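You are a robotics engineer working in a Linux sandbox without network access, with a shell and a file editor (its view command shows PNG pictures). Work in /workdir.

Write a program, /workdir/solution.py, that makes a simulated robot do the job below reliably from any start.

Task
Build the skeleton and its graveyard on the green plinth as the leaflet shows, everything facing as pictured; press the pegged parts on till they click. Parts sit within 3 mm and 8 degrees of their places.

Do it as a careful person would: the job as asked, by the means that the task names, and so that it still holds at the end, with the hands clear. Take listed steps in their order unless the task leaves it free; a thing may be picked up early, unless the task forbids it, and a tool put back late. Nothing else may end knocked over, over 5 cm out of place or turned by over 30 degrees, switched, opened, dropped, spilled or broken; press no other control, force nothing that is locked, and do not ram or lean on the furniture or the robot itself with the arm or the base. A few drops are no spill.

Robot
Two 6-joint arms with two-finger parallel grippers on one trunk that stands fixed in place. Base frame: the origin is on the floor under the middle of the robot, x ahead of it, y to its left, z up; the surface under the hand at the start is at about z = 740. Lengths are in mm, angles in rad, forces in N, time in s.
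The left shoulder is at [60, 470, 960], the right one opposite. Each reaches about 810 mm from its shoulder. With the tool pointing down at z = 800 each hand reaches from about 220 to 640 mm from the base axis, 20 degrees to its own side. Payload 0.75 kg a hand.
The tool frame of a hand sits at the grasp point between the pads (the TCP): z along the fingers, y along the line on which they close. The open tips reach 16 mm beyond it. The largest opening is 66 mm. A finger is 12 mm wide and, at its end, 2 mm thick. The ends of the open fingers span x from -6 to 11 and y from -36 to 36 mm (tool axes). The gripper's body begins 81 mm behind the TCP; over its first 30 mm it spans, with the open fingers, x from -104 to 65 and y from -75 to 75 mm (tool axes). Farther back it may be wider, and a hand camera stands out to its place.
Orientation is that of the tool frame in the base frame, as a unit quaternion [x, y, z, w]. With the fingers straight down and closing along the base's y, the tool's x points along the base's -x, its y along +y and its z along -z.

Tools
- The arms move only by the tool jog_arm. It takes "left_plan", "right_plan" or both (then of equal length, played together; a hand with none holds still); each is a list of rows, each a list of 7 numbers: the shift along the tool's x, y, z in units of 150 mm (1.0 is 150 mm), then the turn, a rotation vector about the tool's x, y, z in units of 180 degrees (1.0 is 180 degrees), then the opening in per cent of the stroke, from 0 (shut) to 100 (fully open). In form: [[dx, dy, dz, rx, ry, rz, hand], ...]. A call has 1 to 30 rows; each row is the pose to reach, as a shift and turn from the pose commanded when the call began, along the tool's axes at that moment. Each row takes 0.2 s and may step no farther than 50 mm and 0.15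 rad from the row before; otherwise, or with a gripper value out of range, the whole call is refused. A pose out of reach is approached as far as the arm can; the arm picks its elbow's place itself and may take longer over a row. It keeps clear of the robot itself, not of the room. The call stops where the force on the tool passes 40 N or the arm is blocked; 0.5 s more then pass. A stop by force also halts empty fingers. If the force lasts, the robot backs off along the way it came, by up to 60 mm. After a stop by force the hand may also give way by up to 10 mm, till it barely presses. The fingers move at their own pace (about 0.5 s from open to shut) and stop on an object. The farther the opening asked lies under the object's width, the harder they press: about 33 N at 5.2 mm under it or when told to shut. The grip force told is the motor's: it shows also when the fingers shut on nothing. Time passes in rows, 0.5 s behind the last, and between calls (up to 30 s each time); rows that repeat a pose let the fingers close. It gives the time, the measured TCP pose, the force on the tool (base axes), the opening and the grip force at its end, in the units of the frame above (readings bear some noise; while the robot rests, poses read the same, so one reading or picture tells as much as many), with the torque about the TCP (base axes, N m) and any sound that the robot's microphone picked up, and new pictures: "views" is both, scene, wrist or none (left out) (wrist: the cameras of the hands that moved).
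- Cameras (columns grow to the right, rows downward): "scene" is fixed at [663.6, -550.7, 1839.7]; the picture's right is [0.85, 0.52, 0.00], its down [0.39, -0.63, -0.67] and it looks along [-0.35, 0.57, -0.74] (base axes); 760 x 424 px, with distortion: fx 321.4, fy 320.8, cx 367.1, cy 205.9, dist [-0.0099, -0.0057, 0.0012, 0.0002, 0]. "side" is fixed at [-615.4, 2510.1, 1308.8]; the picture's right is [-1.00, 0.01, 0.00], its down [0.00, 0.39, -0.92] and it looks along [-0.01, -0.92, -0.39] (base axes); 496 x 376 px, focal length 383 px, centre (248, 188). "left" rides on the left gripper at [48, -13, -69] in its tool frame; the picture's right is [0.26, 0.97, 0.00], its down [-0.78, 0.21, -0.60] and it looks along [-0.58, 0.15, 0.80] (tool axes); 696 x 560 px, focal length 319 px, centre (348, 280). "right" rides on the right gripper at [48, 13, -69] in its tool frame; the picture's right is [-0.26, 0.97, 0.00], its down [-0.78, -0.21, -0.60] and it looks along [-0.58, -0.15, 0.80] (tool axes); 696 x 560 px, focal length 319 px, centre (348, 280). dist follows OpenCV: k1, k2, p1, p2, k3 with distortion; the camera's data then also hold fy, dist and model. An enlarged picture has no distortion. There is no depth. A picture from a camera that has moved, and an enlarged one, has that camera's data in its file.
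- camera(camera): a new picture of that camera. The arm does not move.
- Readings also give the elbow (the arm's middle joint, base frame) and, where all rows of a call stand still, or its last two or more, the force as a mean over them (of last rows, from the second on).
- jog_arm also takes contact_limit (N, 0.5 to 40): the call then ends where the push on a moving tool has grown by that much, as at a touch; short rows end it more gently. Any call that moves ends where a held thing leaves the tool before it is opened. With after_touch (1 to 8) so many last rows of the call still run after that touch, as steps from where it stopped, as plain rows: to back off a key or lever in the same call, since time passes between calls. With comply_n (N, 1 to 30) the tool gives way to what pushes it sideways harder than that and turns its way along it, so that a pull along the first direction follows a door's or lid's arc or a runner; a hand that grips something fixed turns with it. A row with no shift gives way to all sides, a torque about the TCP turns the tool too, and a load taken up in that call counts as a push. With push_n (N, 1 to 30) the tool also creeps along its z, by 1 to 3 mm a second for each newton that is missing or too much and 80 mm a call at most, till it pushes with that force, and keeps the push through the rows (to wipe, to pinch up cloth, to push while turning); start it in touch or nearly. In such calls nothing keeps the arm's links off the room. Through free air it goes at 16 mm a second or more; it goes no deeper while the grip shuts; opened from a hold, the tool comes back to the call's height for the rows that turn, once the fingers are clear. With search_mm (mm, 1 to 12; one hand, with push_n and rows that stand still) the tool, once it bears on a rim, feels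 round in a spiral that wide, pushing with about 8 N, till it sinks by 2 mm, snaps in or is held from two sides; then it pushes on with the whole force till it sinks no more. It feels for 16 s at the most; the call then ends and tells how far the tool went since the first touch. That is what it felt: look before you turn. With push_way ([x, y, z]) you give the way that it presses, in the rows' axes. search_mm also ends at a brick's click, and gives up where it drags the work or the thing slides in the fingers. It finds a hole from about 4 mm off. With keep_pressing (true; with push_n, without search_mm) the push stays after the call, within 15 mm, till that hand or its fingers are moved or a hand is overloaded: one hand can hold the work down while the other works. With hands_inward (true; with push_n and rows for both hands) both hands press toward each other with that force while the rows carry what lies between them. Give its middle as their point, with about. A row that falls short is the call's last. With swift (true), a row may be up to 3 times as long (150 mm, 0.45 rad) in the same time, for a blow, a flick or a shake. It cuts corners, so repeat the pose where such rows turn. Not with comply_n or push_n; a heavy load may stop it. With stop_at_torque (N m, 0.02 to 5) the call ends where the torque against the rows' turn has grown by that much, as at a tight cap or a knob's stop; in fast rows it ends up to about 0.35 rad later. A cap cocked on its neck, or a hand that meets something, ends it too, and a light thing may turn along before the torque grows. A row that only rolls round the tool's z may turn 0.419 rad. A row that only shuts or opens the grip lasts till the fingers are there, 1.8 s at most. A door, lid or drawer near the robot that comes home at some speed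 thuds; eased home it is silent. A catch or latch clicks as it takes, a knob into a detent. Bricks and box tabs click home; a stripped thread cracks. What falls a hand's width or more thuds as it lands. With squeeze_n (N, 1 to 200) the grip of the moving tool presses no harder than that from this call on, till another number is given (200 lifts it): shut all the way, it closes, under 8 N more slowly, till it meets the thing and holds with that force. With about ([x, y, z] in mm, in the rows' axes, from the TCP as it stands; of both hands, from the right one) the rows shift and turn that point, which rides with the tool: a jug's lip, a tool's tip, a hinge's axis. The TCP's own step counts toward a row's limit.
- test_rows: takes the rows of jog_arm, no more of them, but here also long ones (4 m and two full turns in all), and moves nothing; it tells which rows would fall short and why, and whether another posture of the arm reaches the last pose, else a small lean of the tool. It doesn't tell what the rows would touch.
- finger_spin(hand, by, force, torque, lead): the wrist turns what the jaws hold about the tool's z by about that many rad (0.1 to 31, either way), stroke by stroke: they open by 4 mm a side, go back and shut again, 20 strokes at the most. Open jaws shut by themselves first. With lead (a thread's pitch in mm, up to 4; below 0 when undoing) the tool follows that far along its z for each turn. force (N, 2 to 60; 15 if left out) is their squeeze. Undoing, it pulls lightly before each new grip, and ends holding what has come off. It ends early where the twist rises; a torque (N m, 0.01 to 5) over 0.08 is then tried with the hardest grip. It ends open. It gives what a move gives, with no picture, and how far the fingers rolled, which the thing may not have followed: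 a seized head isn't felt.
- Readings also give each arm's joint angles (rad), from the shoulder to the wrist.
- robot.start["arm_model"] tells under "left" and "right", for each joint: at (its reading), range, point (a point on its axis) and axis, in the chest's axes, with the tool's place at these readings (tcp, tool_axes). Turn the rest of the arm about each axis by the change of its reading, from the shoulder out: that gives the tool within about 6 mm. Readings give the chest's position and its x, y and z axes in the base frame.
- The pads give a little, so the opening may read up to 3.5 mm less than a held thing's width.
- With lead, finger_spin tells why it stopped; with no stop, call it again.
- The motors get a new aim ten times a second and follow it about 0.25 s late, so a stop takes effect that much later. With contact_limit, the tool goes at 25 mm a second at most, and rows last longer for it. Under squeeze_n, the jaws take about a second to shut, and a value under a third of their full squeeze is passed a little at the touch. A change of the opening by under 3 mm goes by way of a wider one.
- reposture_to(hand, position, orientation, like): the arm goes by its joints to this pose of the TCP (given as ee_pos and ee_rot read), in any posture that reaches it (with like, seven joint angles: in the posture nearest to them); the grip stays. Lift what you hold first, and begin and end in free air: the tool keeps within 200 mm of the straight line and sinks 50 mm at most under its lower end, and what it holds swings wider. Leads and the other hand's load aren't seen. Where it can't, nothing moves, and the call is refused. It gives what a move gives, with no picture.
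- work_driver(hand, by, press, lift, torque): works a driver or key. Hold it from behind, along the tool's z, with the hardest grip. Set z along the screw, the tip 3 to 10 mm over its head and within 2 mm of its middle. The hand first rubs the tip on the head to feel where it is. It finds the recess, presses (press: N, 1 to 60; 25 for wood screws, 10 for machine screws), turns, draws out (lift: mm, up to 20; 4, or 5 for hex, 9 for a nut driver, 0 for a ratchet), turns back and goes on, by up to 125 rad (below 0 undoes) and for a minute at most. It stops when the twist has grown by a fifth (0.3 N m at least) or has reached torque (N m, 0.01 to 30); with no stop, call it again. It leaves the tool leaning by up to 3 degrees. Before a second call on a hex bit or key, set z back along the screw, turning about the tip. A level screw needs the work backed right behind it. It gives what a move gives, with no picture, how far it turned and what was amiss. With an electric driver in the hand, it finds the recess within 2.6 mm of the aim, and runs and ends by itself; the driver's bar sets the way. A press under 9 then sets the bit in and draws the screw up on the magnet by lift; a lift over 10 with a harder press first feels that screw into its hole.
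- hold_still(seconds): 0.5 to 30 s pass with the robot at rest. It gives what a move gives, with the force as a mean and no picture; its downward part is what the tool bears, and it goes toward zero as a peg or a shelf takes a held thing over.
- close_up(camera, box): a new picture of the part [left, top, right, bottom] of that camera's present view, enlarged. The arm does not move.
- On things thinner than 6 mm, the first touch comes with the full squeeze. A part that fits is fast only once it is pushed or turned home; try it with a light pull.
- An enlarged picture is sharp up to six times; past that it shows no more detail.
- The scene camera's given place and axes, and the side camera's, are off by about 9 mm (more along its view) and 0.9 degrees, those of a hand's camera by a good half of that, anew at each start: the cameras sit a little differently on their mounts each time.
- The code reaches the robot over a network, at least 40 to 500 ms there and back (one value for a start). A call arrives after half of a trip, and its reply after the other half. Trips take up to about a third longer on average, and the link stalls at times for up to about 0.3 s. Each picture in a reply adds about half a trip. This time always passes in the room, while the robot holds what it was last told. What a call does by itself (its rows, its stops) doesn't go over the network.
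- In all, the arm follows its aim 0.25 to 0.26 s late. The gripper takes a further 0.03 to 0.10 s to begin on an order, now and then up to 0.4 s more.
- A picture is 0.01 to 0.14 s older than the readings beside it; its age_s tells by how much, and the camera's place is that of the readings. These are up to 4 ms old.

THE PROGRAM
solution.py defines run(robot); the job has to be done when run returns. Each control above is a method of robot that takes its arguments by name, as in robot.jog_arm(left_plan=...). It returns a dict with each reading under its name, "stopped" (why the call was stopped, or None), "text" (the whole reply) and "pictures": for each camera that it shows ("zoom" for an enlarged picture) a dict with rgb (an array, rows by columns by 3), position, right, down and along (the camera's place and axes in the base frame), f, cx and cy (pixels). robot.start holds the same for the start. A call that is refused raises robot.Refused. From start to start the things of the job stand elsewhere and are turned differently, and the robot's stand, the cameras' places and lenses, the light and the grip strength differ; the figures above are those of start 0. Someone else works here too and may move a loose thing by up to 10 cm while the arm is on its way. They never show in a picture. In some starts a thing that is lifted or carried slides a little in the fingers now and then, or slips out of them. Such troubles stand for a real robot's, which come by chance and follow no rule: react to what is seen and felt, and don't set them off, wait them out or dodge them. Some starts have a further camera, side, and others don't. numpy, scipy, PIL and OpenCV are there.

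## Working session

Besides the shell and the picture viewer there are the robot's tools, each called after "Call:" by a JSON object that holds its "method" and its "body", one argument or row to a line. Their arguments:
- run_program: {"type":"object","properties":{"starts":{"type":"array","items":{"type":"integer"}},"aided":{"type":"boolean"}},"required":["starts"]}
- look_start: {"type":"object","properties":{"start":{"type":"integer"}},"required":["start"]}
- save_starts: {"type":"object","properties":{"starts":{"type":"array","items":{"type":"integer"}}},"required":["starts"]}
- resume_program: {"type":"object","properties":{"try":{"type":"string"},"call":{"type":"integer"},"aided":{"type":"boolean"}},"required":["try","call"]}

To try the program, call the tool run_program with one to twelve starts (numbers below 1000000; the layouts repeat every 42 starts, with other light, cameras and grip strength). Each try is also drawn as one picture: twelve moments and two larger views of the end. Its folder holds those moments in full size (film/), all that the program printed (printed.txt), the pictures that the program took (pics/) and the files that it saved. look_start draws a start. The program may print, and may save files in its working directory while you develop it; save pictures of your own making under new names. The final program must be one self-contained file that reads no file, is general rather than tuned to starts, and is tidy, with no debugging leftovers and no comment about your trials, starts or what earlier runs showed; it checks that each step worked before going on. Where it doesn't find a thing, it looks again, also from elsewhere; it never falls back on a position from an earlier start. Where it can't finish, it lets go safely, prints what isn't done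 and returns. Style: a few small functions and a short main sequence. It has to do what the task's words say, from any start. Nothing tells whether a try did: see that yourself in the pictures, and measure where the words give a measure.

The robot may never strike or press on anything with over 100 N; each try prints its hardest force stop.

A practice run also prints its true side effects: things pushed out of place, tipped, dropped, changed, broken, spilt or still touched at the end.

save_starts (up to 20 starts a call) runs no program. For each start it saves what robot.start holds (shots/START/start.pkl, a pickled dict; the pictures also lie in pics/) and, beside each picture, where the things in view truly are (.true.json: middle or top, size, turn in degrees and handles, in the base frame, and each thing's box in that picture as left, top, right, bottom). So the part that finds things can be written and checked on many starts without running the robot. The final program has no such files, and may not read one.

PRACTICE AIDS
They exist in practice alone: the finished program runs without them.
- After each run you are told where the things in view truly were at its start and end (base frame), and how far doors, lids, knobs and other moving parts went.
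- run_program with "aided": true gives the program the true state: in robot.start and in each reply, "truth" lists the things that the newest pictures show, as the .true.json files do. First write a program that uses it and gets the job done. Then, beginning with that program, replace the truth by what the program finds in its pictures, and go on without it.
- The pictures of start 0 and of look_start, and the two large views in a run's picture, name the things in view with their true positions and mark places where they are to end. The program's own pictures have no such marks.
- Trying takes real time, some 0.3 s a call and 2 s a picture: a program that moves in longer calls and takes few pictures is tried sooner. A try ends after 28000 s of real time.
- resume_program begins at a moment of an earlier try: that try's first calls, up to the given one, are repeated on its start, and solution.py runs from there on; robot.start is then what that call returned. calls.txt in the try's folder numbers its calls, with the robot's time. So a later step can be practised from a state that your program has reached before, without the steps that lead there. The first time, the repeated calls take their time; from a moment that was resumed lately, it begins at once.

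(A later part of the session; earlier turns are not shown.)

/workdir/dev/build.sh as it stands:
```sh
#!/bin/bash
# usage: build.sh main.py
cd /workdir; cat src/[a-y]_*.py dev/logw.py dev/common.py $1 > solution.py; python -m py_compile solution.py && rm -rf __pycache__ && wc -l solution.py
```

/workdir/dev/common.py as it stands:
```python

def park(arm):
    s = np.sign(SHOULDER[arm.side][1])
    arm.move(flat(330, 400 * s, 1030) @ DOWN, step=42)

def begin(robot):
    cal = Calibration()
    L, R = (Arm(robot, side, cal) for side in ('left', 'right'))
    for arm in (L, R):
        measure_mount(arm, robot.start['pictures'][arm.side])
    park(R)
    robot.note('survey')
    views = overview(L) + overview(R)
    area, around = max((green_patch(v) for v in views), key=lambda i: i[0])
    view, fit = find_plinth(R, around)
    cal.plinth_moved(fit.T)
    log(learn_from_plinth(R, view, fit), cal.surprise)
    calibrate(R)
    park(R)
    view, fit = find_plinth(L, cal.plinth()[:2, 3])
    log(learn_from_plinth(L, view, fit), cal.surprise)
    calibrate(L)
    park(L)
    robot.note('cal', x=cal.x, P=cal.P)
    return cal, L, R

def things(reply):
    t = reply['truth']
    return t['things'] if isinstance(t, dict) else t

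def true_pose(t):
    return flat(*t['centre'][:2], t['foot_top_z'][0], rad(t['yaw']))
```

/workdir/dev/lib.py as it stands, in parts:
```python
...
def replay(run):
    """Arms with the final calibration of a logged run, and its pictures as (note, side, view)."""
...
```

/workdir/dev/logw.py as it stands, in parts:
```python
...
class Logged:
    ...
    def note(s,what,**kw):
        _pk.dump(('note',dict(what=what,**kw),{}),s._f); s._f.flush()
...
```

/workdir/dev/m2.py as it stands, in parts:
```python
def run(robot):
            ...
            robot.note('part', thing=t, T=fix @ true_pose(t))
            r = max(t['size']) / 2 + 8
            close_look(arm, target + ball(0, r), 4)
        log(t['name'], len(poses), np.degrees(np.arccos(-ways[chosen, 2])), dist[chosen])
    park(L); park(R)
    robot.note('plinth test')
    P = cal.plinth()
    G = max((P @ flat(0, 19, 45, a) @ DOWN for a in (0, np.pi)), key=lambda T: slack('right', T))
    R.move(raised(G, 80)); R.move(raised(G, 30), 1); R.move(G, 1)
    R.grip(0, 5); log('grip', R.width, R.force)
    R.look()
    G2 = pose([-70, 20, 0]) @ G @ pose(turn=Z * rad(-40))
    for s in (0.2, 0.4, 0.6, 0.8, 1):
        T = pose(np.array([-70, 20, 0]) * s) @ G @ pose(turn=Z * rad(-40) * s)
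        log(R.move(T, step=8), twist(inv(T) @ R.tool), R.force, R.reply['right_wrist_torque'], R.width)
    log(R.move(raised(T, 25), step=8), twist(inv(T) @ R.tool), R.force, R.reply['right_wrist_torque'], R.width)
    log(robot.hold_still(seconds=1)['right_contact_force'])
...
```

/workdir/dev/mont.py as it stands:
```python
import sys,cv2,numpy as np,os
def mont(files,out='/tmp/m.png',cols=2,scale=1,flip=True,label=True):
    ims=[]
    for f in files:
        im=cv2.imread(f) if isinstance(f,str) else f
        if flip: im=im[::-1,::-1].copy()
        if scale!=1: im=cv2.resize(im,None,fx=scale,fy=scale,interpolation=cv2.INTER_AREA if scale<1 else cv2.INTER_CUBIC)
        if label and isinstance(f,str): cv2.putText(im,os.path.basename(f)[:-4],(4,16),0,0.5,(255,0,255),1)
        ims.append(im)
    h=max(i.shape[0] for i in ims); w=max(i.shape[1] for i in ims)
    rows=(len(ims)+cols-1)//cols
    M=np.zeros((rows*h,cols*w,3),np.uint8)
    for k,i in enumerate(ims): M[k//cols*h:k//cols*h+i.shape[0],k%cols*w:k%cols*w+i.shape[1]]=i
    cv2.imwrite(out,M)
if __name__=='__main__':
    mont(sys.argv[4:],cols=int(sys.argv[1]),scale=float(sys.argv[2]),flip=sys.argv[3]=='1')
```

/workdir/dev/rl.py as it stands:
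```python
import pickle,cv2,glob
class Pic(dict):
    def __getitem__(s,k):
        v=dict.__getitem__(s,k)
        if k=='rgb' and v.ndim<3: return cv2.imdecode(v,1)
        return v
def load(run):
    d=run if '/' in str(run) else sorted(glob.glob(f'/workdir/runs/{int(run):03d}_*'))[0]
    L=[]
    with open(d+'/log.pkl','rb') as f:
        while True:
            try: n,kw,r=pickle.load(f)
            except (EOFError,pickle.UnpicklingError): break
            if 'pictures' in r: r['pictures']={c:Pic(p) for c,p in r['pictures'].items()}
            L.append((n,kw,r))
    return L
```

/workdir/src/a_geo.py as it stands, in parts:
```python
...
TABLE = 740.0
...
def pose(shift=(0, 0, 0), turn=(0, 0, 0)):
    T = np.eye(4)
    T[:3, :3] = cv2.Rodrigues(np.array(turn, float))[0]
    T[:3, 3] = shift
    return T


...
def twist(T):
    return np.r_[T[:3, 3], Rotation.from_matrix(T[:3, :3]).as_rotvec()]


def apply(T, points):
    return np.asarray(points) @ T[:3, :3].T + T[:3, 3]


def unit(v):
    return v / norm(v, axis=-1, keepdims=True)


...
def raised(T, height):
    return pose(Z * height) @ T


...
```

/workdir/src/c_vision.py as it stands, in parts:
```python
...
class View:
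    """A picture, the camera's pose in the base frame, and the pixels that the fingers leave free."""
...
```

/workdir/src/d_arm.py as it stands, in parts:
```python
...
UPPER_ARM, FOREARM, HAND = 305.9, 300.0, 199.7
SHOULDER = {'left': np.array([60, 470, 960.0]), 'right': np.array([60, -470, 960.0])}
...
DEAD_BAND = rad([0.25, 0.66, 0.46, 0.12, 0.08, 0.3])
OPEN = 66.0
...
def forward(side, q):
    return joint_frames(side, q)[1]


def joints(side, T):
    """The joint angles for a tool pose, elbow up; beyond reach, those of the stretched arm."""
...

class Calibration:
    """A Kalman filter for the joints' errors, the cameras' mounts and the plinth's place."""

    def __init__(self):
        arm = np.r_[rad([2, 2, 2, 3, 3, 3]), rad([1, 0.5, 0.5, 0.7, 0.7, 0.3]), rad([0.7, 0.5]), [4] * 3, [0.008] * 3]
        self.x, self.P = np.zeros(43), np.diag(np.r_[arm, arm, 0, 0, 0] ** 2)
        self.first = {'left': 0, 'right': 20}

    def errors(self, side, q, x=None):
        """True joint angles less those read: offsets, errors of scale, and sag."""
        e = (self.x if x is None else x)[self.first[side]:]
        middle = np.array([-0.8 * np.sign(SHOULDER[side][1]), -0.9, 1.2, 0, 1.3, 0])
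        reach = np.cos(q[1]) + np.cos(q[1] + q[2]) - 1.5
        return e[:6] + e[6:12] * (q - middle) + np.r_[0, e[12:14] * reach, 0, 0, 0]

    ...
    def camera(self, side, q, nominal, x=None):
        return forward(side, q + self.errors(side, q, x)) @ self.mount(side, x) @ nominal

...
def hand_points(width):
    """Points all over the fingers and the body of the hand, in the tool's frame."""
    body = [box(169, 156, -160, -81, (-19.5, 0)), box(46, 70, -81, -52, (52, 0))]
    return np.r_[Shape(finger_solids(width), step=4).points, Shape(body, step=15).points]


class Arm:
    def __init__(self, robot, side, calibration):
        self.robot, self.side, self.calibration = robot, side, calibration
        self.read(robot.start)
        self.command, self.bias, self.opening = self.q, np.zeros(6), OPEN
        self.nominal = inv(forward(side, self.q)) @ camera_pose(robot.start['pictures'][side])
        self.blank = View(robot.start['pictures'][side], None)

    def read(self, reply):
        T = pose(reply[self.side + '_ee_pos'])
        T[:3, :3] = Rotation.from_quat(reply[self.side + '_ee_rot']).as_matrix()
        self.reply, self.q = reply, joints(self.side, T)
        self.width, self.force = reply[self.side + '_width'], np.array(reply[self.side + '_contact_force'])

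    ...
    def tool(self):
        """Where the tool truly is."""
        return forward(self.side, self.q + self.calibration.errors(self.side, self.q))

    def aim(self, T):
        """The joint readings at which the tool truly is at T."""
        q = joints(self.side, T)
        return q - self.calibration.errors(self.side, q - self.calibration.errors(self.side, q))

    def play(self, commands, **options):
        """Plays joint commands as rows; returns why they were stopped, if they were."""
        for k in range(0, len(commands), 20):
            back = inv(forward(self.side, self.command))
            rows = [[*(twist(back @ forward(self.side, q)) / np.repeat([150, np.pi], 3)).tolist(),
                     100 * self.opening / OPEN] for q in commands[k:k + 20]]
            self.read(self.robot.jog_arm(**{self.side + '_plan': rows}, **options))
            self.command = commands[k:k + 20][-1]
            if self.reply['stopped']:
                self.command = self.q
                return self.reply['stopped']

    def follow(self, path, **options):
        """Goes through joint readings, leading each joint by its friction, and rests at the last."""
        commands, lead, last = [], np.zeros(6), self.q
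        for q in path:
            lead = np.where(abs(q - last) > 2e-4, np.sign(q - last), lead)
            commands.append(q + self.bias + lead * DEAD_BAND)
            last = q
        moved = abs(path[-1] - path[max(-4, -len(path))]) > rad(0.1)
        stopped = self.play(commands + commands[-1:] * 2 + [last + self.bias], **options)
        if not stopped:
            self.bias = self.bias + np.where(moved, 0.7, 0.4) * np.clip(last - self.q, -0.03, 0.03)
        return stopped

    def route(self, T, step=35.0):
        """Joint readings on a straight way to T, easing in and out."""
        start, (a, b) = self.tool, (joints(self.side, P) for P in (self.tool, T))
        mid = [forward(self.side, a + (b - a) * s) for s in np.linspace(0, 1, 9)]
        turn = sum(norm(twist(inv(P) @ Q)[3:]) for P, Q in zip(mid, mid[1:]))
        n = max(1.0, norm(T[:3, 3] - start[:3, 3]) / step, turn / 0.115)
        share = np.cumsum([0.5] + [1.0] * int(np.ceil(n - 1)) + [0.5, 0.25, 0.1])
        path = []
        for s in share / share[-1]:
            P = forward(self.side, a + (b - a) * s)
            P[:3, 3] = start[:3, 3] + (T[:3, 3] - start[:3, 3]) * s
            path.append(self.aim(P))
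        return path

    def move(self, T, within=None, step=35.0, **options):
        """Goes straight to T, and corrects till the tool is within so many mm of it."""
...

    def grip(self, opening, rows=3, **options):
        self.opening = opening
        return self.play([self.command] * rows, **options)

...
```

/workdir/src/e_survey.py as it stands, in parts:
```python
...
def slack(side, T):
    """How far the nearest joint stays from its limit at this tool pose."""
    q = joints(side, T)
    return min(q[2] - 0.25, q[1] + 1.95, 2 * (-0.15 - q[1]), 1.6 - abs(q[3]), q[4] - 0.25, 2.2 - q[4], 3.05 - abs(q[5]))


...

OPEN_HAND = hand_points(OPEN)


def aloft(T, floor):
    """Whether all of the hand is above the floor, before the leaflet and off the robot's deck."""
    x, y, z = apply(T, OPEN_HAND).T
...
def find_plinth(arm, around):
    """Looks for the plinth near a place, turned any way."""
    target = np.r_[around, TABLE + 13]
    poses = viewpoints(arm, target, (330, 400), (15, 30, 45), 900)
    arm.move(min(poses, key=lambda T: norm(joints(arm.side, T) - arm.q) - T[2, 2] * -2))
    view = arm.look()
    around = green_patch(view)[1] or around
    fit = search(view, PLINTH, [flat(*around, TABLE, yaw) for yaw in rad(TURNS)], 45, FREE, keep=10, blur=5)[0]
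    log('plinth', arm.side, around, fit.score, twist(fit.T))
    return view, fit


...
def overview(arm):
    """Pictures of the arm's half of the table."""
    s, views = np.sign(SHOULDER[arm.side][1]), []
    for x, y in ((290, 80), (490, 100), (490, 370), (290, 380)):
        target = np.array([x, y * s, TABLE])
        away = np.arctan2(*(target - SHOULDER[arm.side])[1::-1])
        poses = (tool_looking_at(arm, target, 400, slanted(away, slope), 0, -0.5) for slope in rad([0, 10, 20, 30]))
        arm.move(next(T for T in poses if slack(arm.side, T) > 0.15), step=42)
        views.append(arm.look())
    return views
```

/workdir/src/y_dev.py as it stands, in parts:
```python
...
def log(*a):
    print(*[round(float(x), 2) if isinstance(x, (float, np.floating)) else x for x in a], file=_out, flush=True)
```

```bash
cd /workdir; python - <<'E'
p='/workdir/src/d_arm.py'; s=open(p).read()
a=s.index('    def play(self'); b=s.index('    def grip(self')
s=s[:a]+'''    def play(self, commands, **options):
        """Plays joint commands as rows; returns why they were stopped, if they were."""
        commands = [a + (b - a) * s for a, b in zip([self.command] + commands, commands)
                    for s in np.linspace(0, 1, max(1, int(np.ceil(stride(self.side, a, b, 47, 0.14)))) + 1)[1:]]
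        for k in range(0, len(commands), 30):
            back = inv(forward(self.side, self.command))
            rows = [[*(twist(back @ forward(self.side, q)) / np.repeat([150, np.pi], 3)).tolist(),
                     100 * self.opening / OPEN] for q in commands[k:k + 30]]
            self.read(self.robot.jog_arm(**{self.side + '_plan': rows}, **options))
            self.command = commands[k:k + 30][-1]
            if self.reply['stopped']:
                log('STOP', self.reply['stopped'], self.q, self.force)
                self.command = self.q
                return self.reply['stopped']

    def follow(self, path, **options):
        """Goes through joint readings, leading each joint by its friction, and rests at the last."""
        commands, lead, last = [], np.zeros(6), self.q
        for q in path:
            lead = np.where(abs(q - last) > 2e-4, np.sign(q - last), lead)
            commands.append(q + self.bias + lead * DEAD_BAND)
            last = q
        moved = abs(path[-1] - path[max(-4, -len(path))]) > rad(0.1)
        stopped = self.play(commands + commands[-1:] * 2 + [last + self.bias], **options)
        if not stopped:
            self.bias = self.bias + np.where(moved, 0.7, 0.4) * np.clip(last - self.q, -0.03, 0.03)
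        return stopped

    def line(self, start, end, pace):
        """Joint readings on the straight way between two tool poses."""
        turn = twist(inv(start) @ end)[3:]
        shift = end[:3, 3] - start[:3, 3]
        return [self.aim(pose(shift * s) @ start @ pose(turn=turn * s)) for s in eased(max(norm(shift) / pace, norm(turn) / 0.1))]

    def move(self, T, within=None, pace=30.0, **options):
        """Goes straight to T, and corrects till the tool is within so many mm of it."""
        stopped = self.follow(self.line(self.tool, T, pace), **options)
        for _ in range(4):
            if stopped or not within or norm(self.tool[:3, 3] - T[:3, 3]) < within:
                break
            stopped = self.follow([self.aim(T)])
        return stopped

    def above(self, T, floor):
        """T raised till all of the hand is above the floor, and drawn in as far as the reach asks."""
        T = raised(T, max(0, floor - apply(T, OPEN_HAND)[:, 2].min()))
        while joints(self.side, T)[2] < 0.45:
            T = pose(2 * unit((SHOULDER[self.side] - T[:3, 3] + HAND * T[:3, 2]) * [1, 1, 0])) @ T
        return T

    def travel(self, T, floor=TABLE + 130, **options):
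        """Goes up, across by the joints with the hand above the floor, and down to T."""
        for lift in range(0, 200, 20):
            up, over = self.above(self.tool, floor + lift), self.above(T, floor + lift)
            a, b = self.aim(up), self.aim(over)
            across = [a + (b - a) * s for s in eased(stride(self.side, a, b, 40, 0.12))]
            if all(apply(self.truly(q), OPEN_HAND)[:, 2].min() > floor - 12 for q in across):
                break
        rise, sink = (self.line(P, Q, 30) if abs(P - Q).max() > 0.1 else [] for P, Q in ((self.tool, up), (over, T)))
        return self.follow(rise + across + sink, **options)

'''+s[b:]
s=s.replace('''        return forward(self.side, self.q + self.calibration.errors(self.side, self.q))
''','''        return self.truly(self.q)

    def truly(self, q):
        return forward(self.side, q + self.calibration.errors(self.side, q))
''')
s=s.replace('''class Calibration:''','''def stride(side, a, b, shift, turn):
    """How many steps of that size the tool needs between two postures."""
    poses = [forward(side, a + (b - a) * s) for s in np.linspace(0, 1, 2 if abs(b - a).max() < 0.2 else 9)]
    steps = np.array([twist(inv(P) @ Q) for P, Q in zip(poses, poses[1:])])
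    return len(steps) * max(norm(steps[:, :3], axis=1).max() / shift, norm(steps[:, 3:], axis=1).max() / turn)


def eased(steps):
    """Shares of a way of so many steps that start and end gently."""
    share = np.cumsum([0.5] + [1.0] * int(np.ceil(steps - 1)) + [0.5, 0.25, 0.1])
    return share / share[-1]


class Calibration:''')
s=s.replace('''class Arm:
''','''OPEN_HAND = hand_points(OPEN)


class Arm:
''')
open(p,'w').write(s)
p='/workdir/src/e_survey.py'; s=open(p).read()
s=s.replace('''OPEN_HAND = hand_points(OPEN)


''','').replace('arm.move(','arm.travel(').replace(', step=42','').replace('min(q[2] - 0.25,','min(q[2] - 0.35,')
open(p,'w').write(s)
p='/workdir/dev/common.py'; s=open(p).read()
s=s.replace('arm.move(','arm.travel(').replace(', step=42','')
open(p,'w').write(s)
p='/workdir/dev/m2.py'; s=open(p).read()
import re
s=re.sub(r"            arm.move\(raised\(arm.tool.*\n.*\n.*\n","            arm.travel(poses[i], 830)\n",s)
s=s.replace("R.move(raised(G, 80));","R.travel(raised(G, 80));").replace('step=8','pace=8')
open(p,'w').write(s)
E
dev/build.sh dev/m2.py
```

```text
750 solution.py
```

Call:
{"method": "run_program", "body": {
  "starts": [0],
  "aided": true
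}}

```text
start 0: the program ran to its end; ended at 923 s after 307 calls; force stops 0; side effects: none; picture: runs/013_start0/film.png
truly, at the start (base frame, mm): graveyard plinth middle [421.0, -101.0, 771.0], turned -135.0 degrees; gravestone middle [486.0, -260.0, 776.0], turned -90.0 degrees; grave cross middle [486.0, -336.0, 779.0], turned -90.0 degrees; picket fence middle [431.0, -260.0, 766.0], turned -90.0 degrees; picket fence middle [431.0, -336.0, 766.0], turned -90.0 degrees; toy candle middle [388.0, -298.0, 770.0], turned -90.0 degrees; leg bone middle [464.0, 169.0, 767.0], turned 180.0 degrees; arm bone middle [465.0, 93.0, 768.0], turned 180.0 degrees; leg bone middle [464.0, 131.0, 767.0], turned 180.0 degrees; arm bone middle [465.0, 55.0, 768.0], turned 180.0 degrees; grinning pumpkin middle [220.0, -148.0, 755.0], turned 99.0 degrees; raven middle [233.0, -206.0, 757.0], turned 78.0 degrees; pelvis middle [472.0, 232.0, 753.0], turned 179.0 degrees; backbone middle [335.0, 226.0, 758.0], turned -136.0 degrees; ribcage middle [212.0, 63.0, 765.0], turned -77.0 degrees; grinning skull middle [354.0, 86.0, 773.0], turned -74.0 degrees
truly, at the end (base frame, mm): graveyard plinth middle [347.0, -89.0, 771.0], turned -95.0 degrees; gravestone middle [486.0, -260.0, 776.0], turned -90.0 degrees; grave cross middle [486.0, -336.0, 779.0], turned -90.0 degrees; picket fence middle [431.0, -260.0, 766.0], turned -90.0 degrees; picket fence middle [431.0, -336.0, 766.0], turned -90.0 degrees; toy candle middle [388.0, -298.0, 770.0], turned -90.0 degrees; leg bone middle [464.0, 169.0, 767.0], turned 180.0 degrees; arm bone middle [465.0, 93.0, 768.0], turned 180.0 degrees; leg bone middle [464.0, 131.0, 767.0], turned 180.0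 degrees; arm bone middle [465.0, 55.0, 768.0], turned 180.0 degrees; grinning pumpkin middle [220.0, -148.0, 755.0], turned 99.0 degrees; raven middle [233.0, -206.0, 757.0], turned 78.0 degrees; pelvis middle [472.0, 232.0, 753.0], turned 179.0 degrees; backbone middle [335.0, 226.0, 758.0], turned -136.0 degrees; ribcage middle [212.0, 63.0, 765.0], turned -77.0 degrees; grinning skull middle [354.0, 86.0, 773.0], turned -74.0 degrees
```

```bash
cd /workdir; tail -n 24 runs/013_start0/out.txt
```

```text
calibrate left 0.84 True 5.84 [-0.06 -1.15  0.  ] [0.04 0.25 0.11] reached [ 0.12 -1.34  2.38]
calibrate left 0.84 True 1.25 [ 0.04 -1.09 -0.2 ] [-0.09 -0.03  0.02] reached [ 2.98 -1.76  0.91]
grave cross 647 [ 0. 55. 40. 72. 55. 40. 72. 40.] [170. 170. 170. 290. 290. 170. 290. 170.]
toy candle 622 [ 0. 40. 72. 40. 65. 40. 65. 40.] [170. 170. 290. 170. 230. 170. 230. 170.]
top hat 304 [ 0. 55. 40. 55. 40. 65. 40. 65.] [170. 230. 230. 230. 230. 290. 230. 290.]
gravestone 579 [ 0. 55. 40. 72. 40. 40. 72. 40.] [170. 170. 170. 290. 170. 170. 290. 170.]
picket fence 592 [ 0. 55. 40. 65. 40. 65. 40. 55.] [170. 170. 170. 230. 230. 230. 170. 170.]
raven 369 [ 0. 40. 55. 40. 65. 40. 65. 55.] [170. 230. 230. 230. 290. 170. 290. 230.]
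grinning pumpkin 301 [ 0. 55. 40. 40. 20. 65. 40. 65.] [170. 230. 230. 230. 170. 290. 230. 290.]
arm bone 263 [ 0. 40. 65. 55. 40. 55. 65. 40.] [170. 170. 230. 170. 170. 230. 230. 230.]
ribcage 273 [ 0. 55. 65. 40. 20. 20. 20. 40.] [170. 230. 230. 230. 170. 170. 170. 170.]
grinning skull 475 [ 0. 40. 55. 72. 40. 40. 55. 40.] [170. 170. 170. 290. 170. 170. 170. 170.]
leg bone 456 [ 0. 40. 65. 55. 40. 65. 55. 40.] [170. 170. 230. 170. 230. 230. 170. 170.]
backbone 517 [ 0. 55. 40. 65. 40. 55. 40. 40.] [170. 230. 170. 290. 230. 230. 230. 230.]
pelvis 485 [ 0. 40. 65. 40. 55. 65. 55. 40.] [170. 230. 290. 230. 230. 290. 230. 230.]
grip 42.8 [-3.4 -3.8 -0.3]
None [ 1.99 -2.14  1.1  -0.    0.01  0.  ] [-4.2 -3.8  0.1] [0.06, -0.03, -0.05] 42.8
None [-0.16  0.62  1.03  0.    0.   -0.  ] [-0.3 -0.6 -1.1] [0.03, -0.03, -0.08] 42.8
None [ 0.14  0.66  1.12  0.    0.   -0.  ] [-1.  -0.6  0. ] [0.18, -0.09, 0.07] 42.8
None [-0.04 -0.58  0.53  0.   -0.    0.  ] [ 4.8  4.7 -3.2] [0.0, 0.05, -0.06] 42.8
None [ 1.15  0.1   0.38  0.    0.   -0.  ] [ 0.5  0.7 -1.9] [-0.04, 0.0, 0.02] 42.8
None [  0.52   0.55 -25.58  -0.     0.     0.  ] [-1.9 -1.9 -3.3] [-0.02, -0.14, -0.01] 42.8
[-0.9, -1.6, -3.4]
None [-2.88 -0.83 -1.57  0.   -0.01 -0.  ] [ 0.4  0.3 -2.1] [0.05, -0.13, -0.02] 42.8
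```

```bash
cd /workdir/dev; cat >> lib.py <<'E'
def canon(v,T,centre,half,size=400,grid_=True):
    """Re-projects the picture to look straight at the part, part's z upward (or its y, from above)."""
    c=apply(T,centre); eye=v.camera[:3,3]; z=unit(c-eye); up=T[:3,2] if abs(z@T[:3,2])<.97 else T[:3,1]
    x=unit(np.cross(z,up)); y=np.cross(z,x); C=pose(eye); C[:3,:3]=np.c_[x,y,z]; f=size/2/half*norm(c-eye)
    K=lambda f,c:np.array([[f,0,c[0]],[0,f,c[1]],[0,0,1]])
    H=K(f,(size/2-.5,)*2)@C[:3,:3].T@v.camera[:3,:3]@inv(K(v.f,v.centre))
    w=View(dict(rgb=cv2.warpPerspective(v.rgb,H,(size,size),flags=cv2.INTER_CUBIC),f=f,cx=size/2,cy=size/2),C)
    w.free=cv2.warpPerspective(v.free,H,(size,size),flags=cv2.INTER_NEAREST)
    d=-z@T[:3,:3]; w.label='az%.0f el%.0f'%(np.degrees(np.arctan2(d[1],d[0])),np.degrees(np.arcsin(d[2])))
    return w
def bgr(v,gamma=1,label=None):
    im=((v.rgb[...,::-1]/255.)**gamma*255).astype('u1').copy()
    cv2.putText(im,label or getattr(v,'label',''),(4,14),0,.45,(255,0,255),1); return im
E
cat > parts.py <<'E'
from lib import *
Lg,cal,arms,V=replay(13)
P={}
for v in V:
    if v.note and v.note['what']=='part':
        v.maps={}; P.setdefault(v.note['thing']['name'],[]).append(v)
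pickle.dump({k:[dict(rgb=v.rgb,f=v.f,cx=v.centre[0]+.5,cy=v.centre[1]+.5,camera=v.camera,free=v.free,T=v.note['T'],size=v.note['thing']['size']) for v in vs] for k,vs in P.items()},open('parts0.pkl','wb'))
E
python parts.py; cat > show.py <<'E'
from lib import *
def getviews(name,files=('parts0.pkl',)):
    out=[]
    for f in files:
        for d in pickle.load(open(f,'rb')).get(name,[]):
            v=View(d,d['camera']); v.free=d['free']; v.T=d['T']; v.size=d['size']; out.append(v)
    return out
if __name__=='__main__':
    ims=[]
    for name in sys.argv[2:]:
        for v in getviews(name): ims.append(bgr(canon(v,v.T,[0,0,v.size[2]/2],max(v.size)*.66,380),float(sys.argv[1])))
    mont(ims,cols=4,flip=False)
E
rm /tmp/m.png; python show.py 1 gravestone 'grave cross'; cp /tmp/m.png /tmp/m1.png;  python show.py 0.6 'picket fence' 'toy candle'
```

```text
(no output)
```

View /tmp/m1.png

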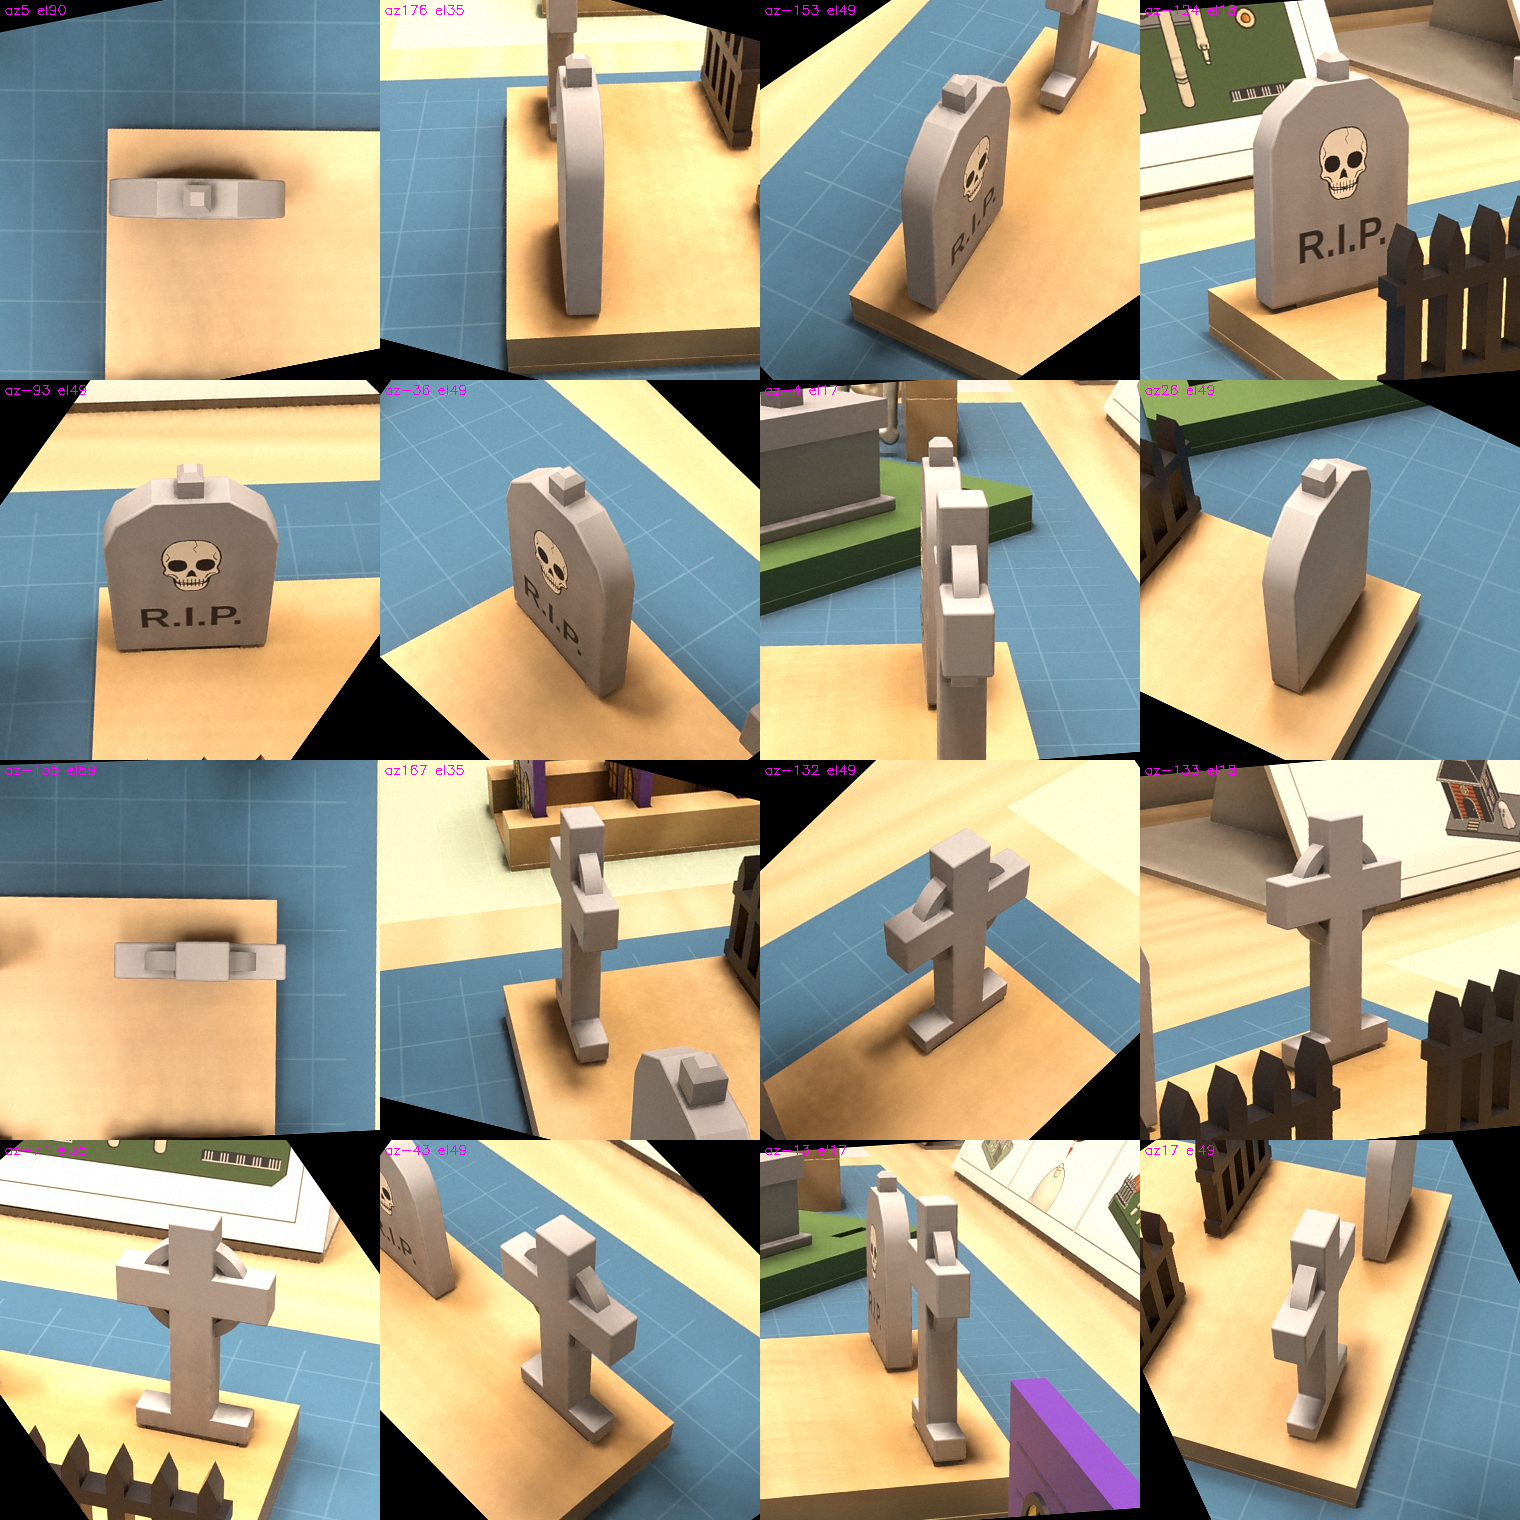

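View /tmp/m.png

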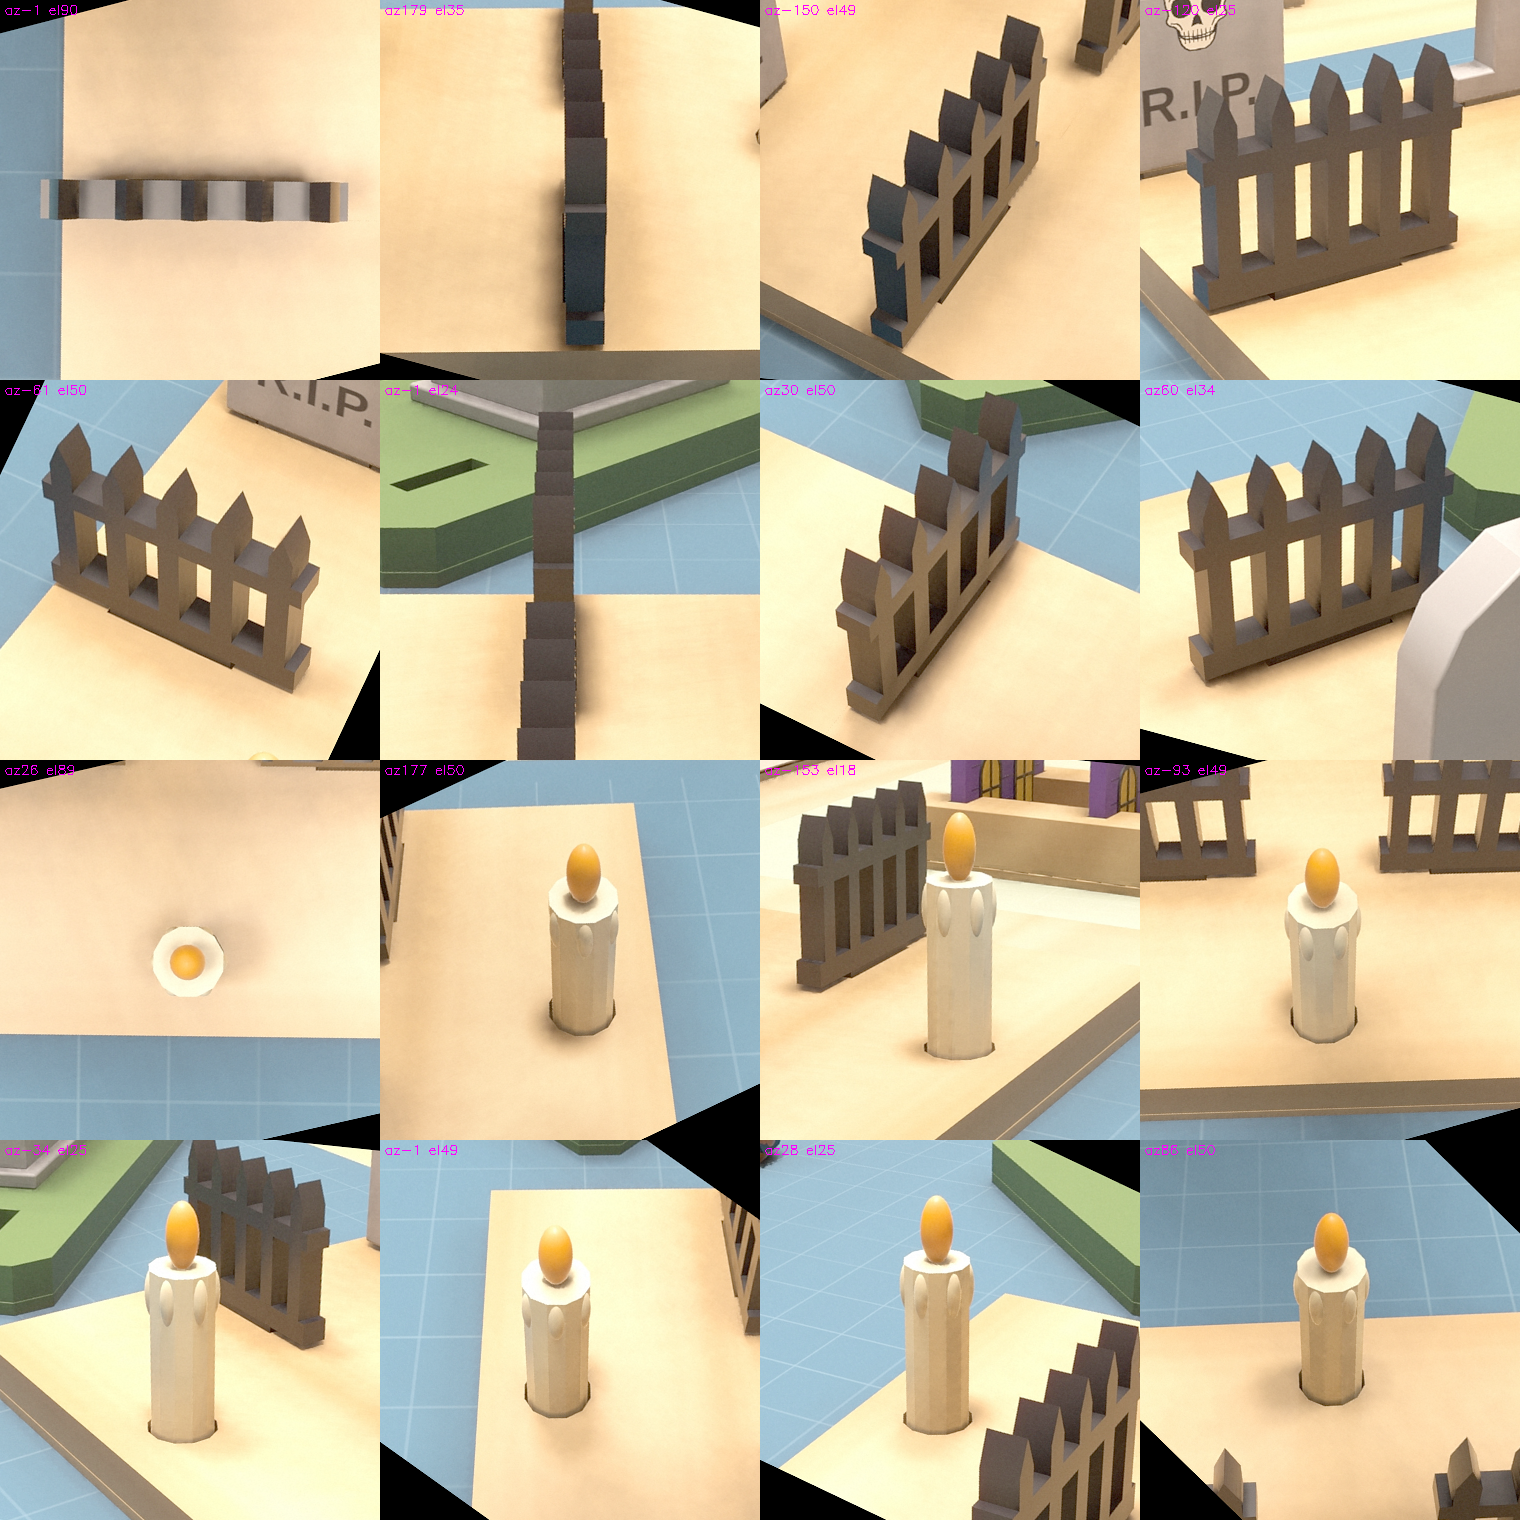

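```bash
cd /workdir/dev; rm /tmp/m.png /tmp/m1.png; python show.py 1 'leg bone' 'arm bone'; cp /tmp/m.png /tmp/m1.png;  python show.py 1.2 pelvis backbone; cp /tmp/m.png /tmp/m2.png; python show.py 1.2 ribcage 'grinning skull'; cp /tmp/m.png /tmp/m3.png; python - <<'E'
from show import *
ims=[]
for name,g in (('raven',.6),('grinning pumpkin',1),('top hat',.6)):
    for v in getviews(name): ims.append(bgr(canon(v,v.T,[0,0,v.size[2]/2],max(v.size)*.8,260),g))
mont(ims,cols=6,flip=False)
E
```

```text
(no output)
```

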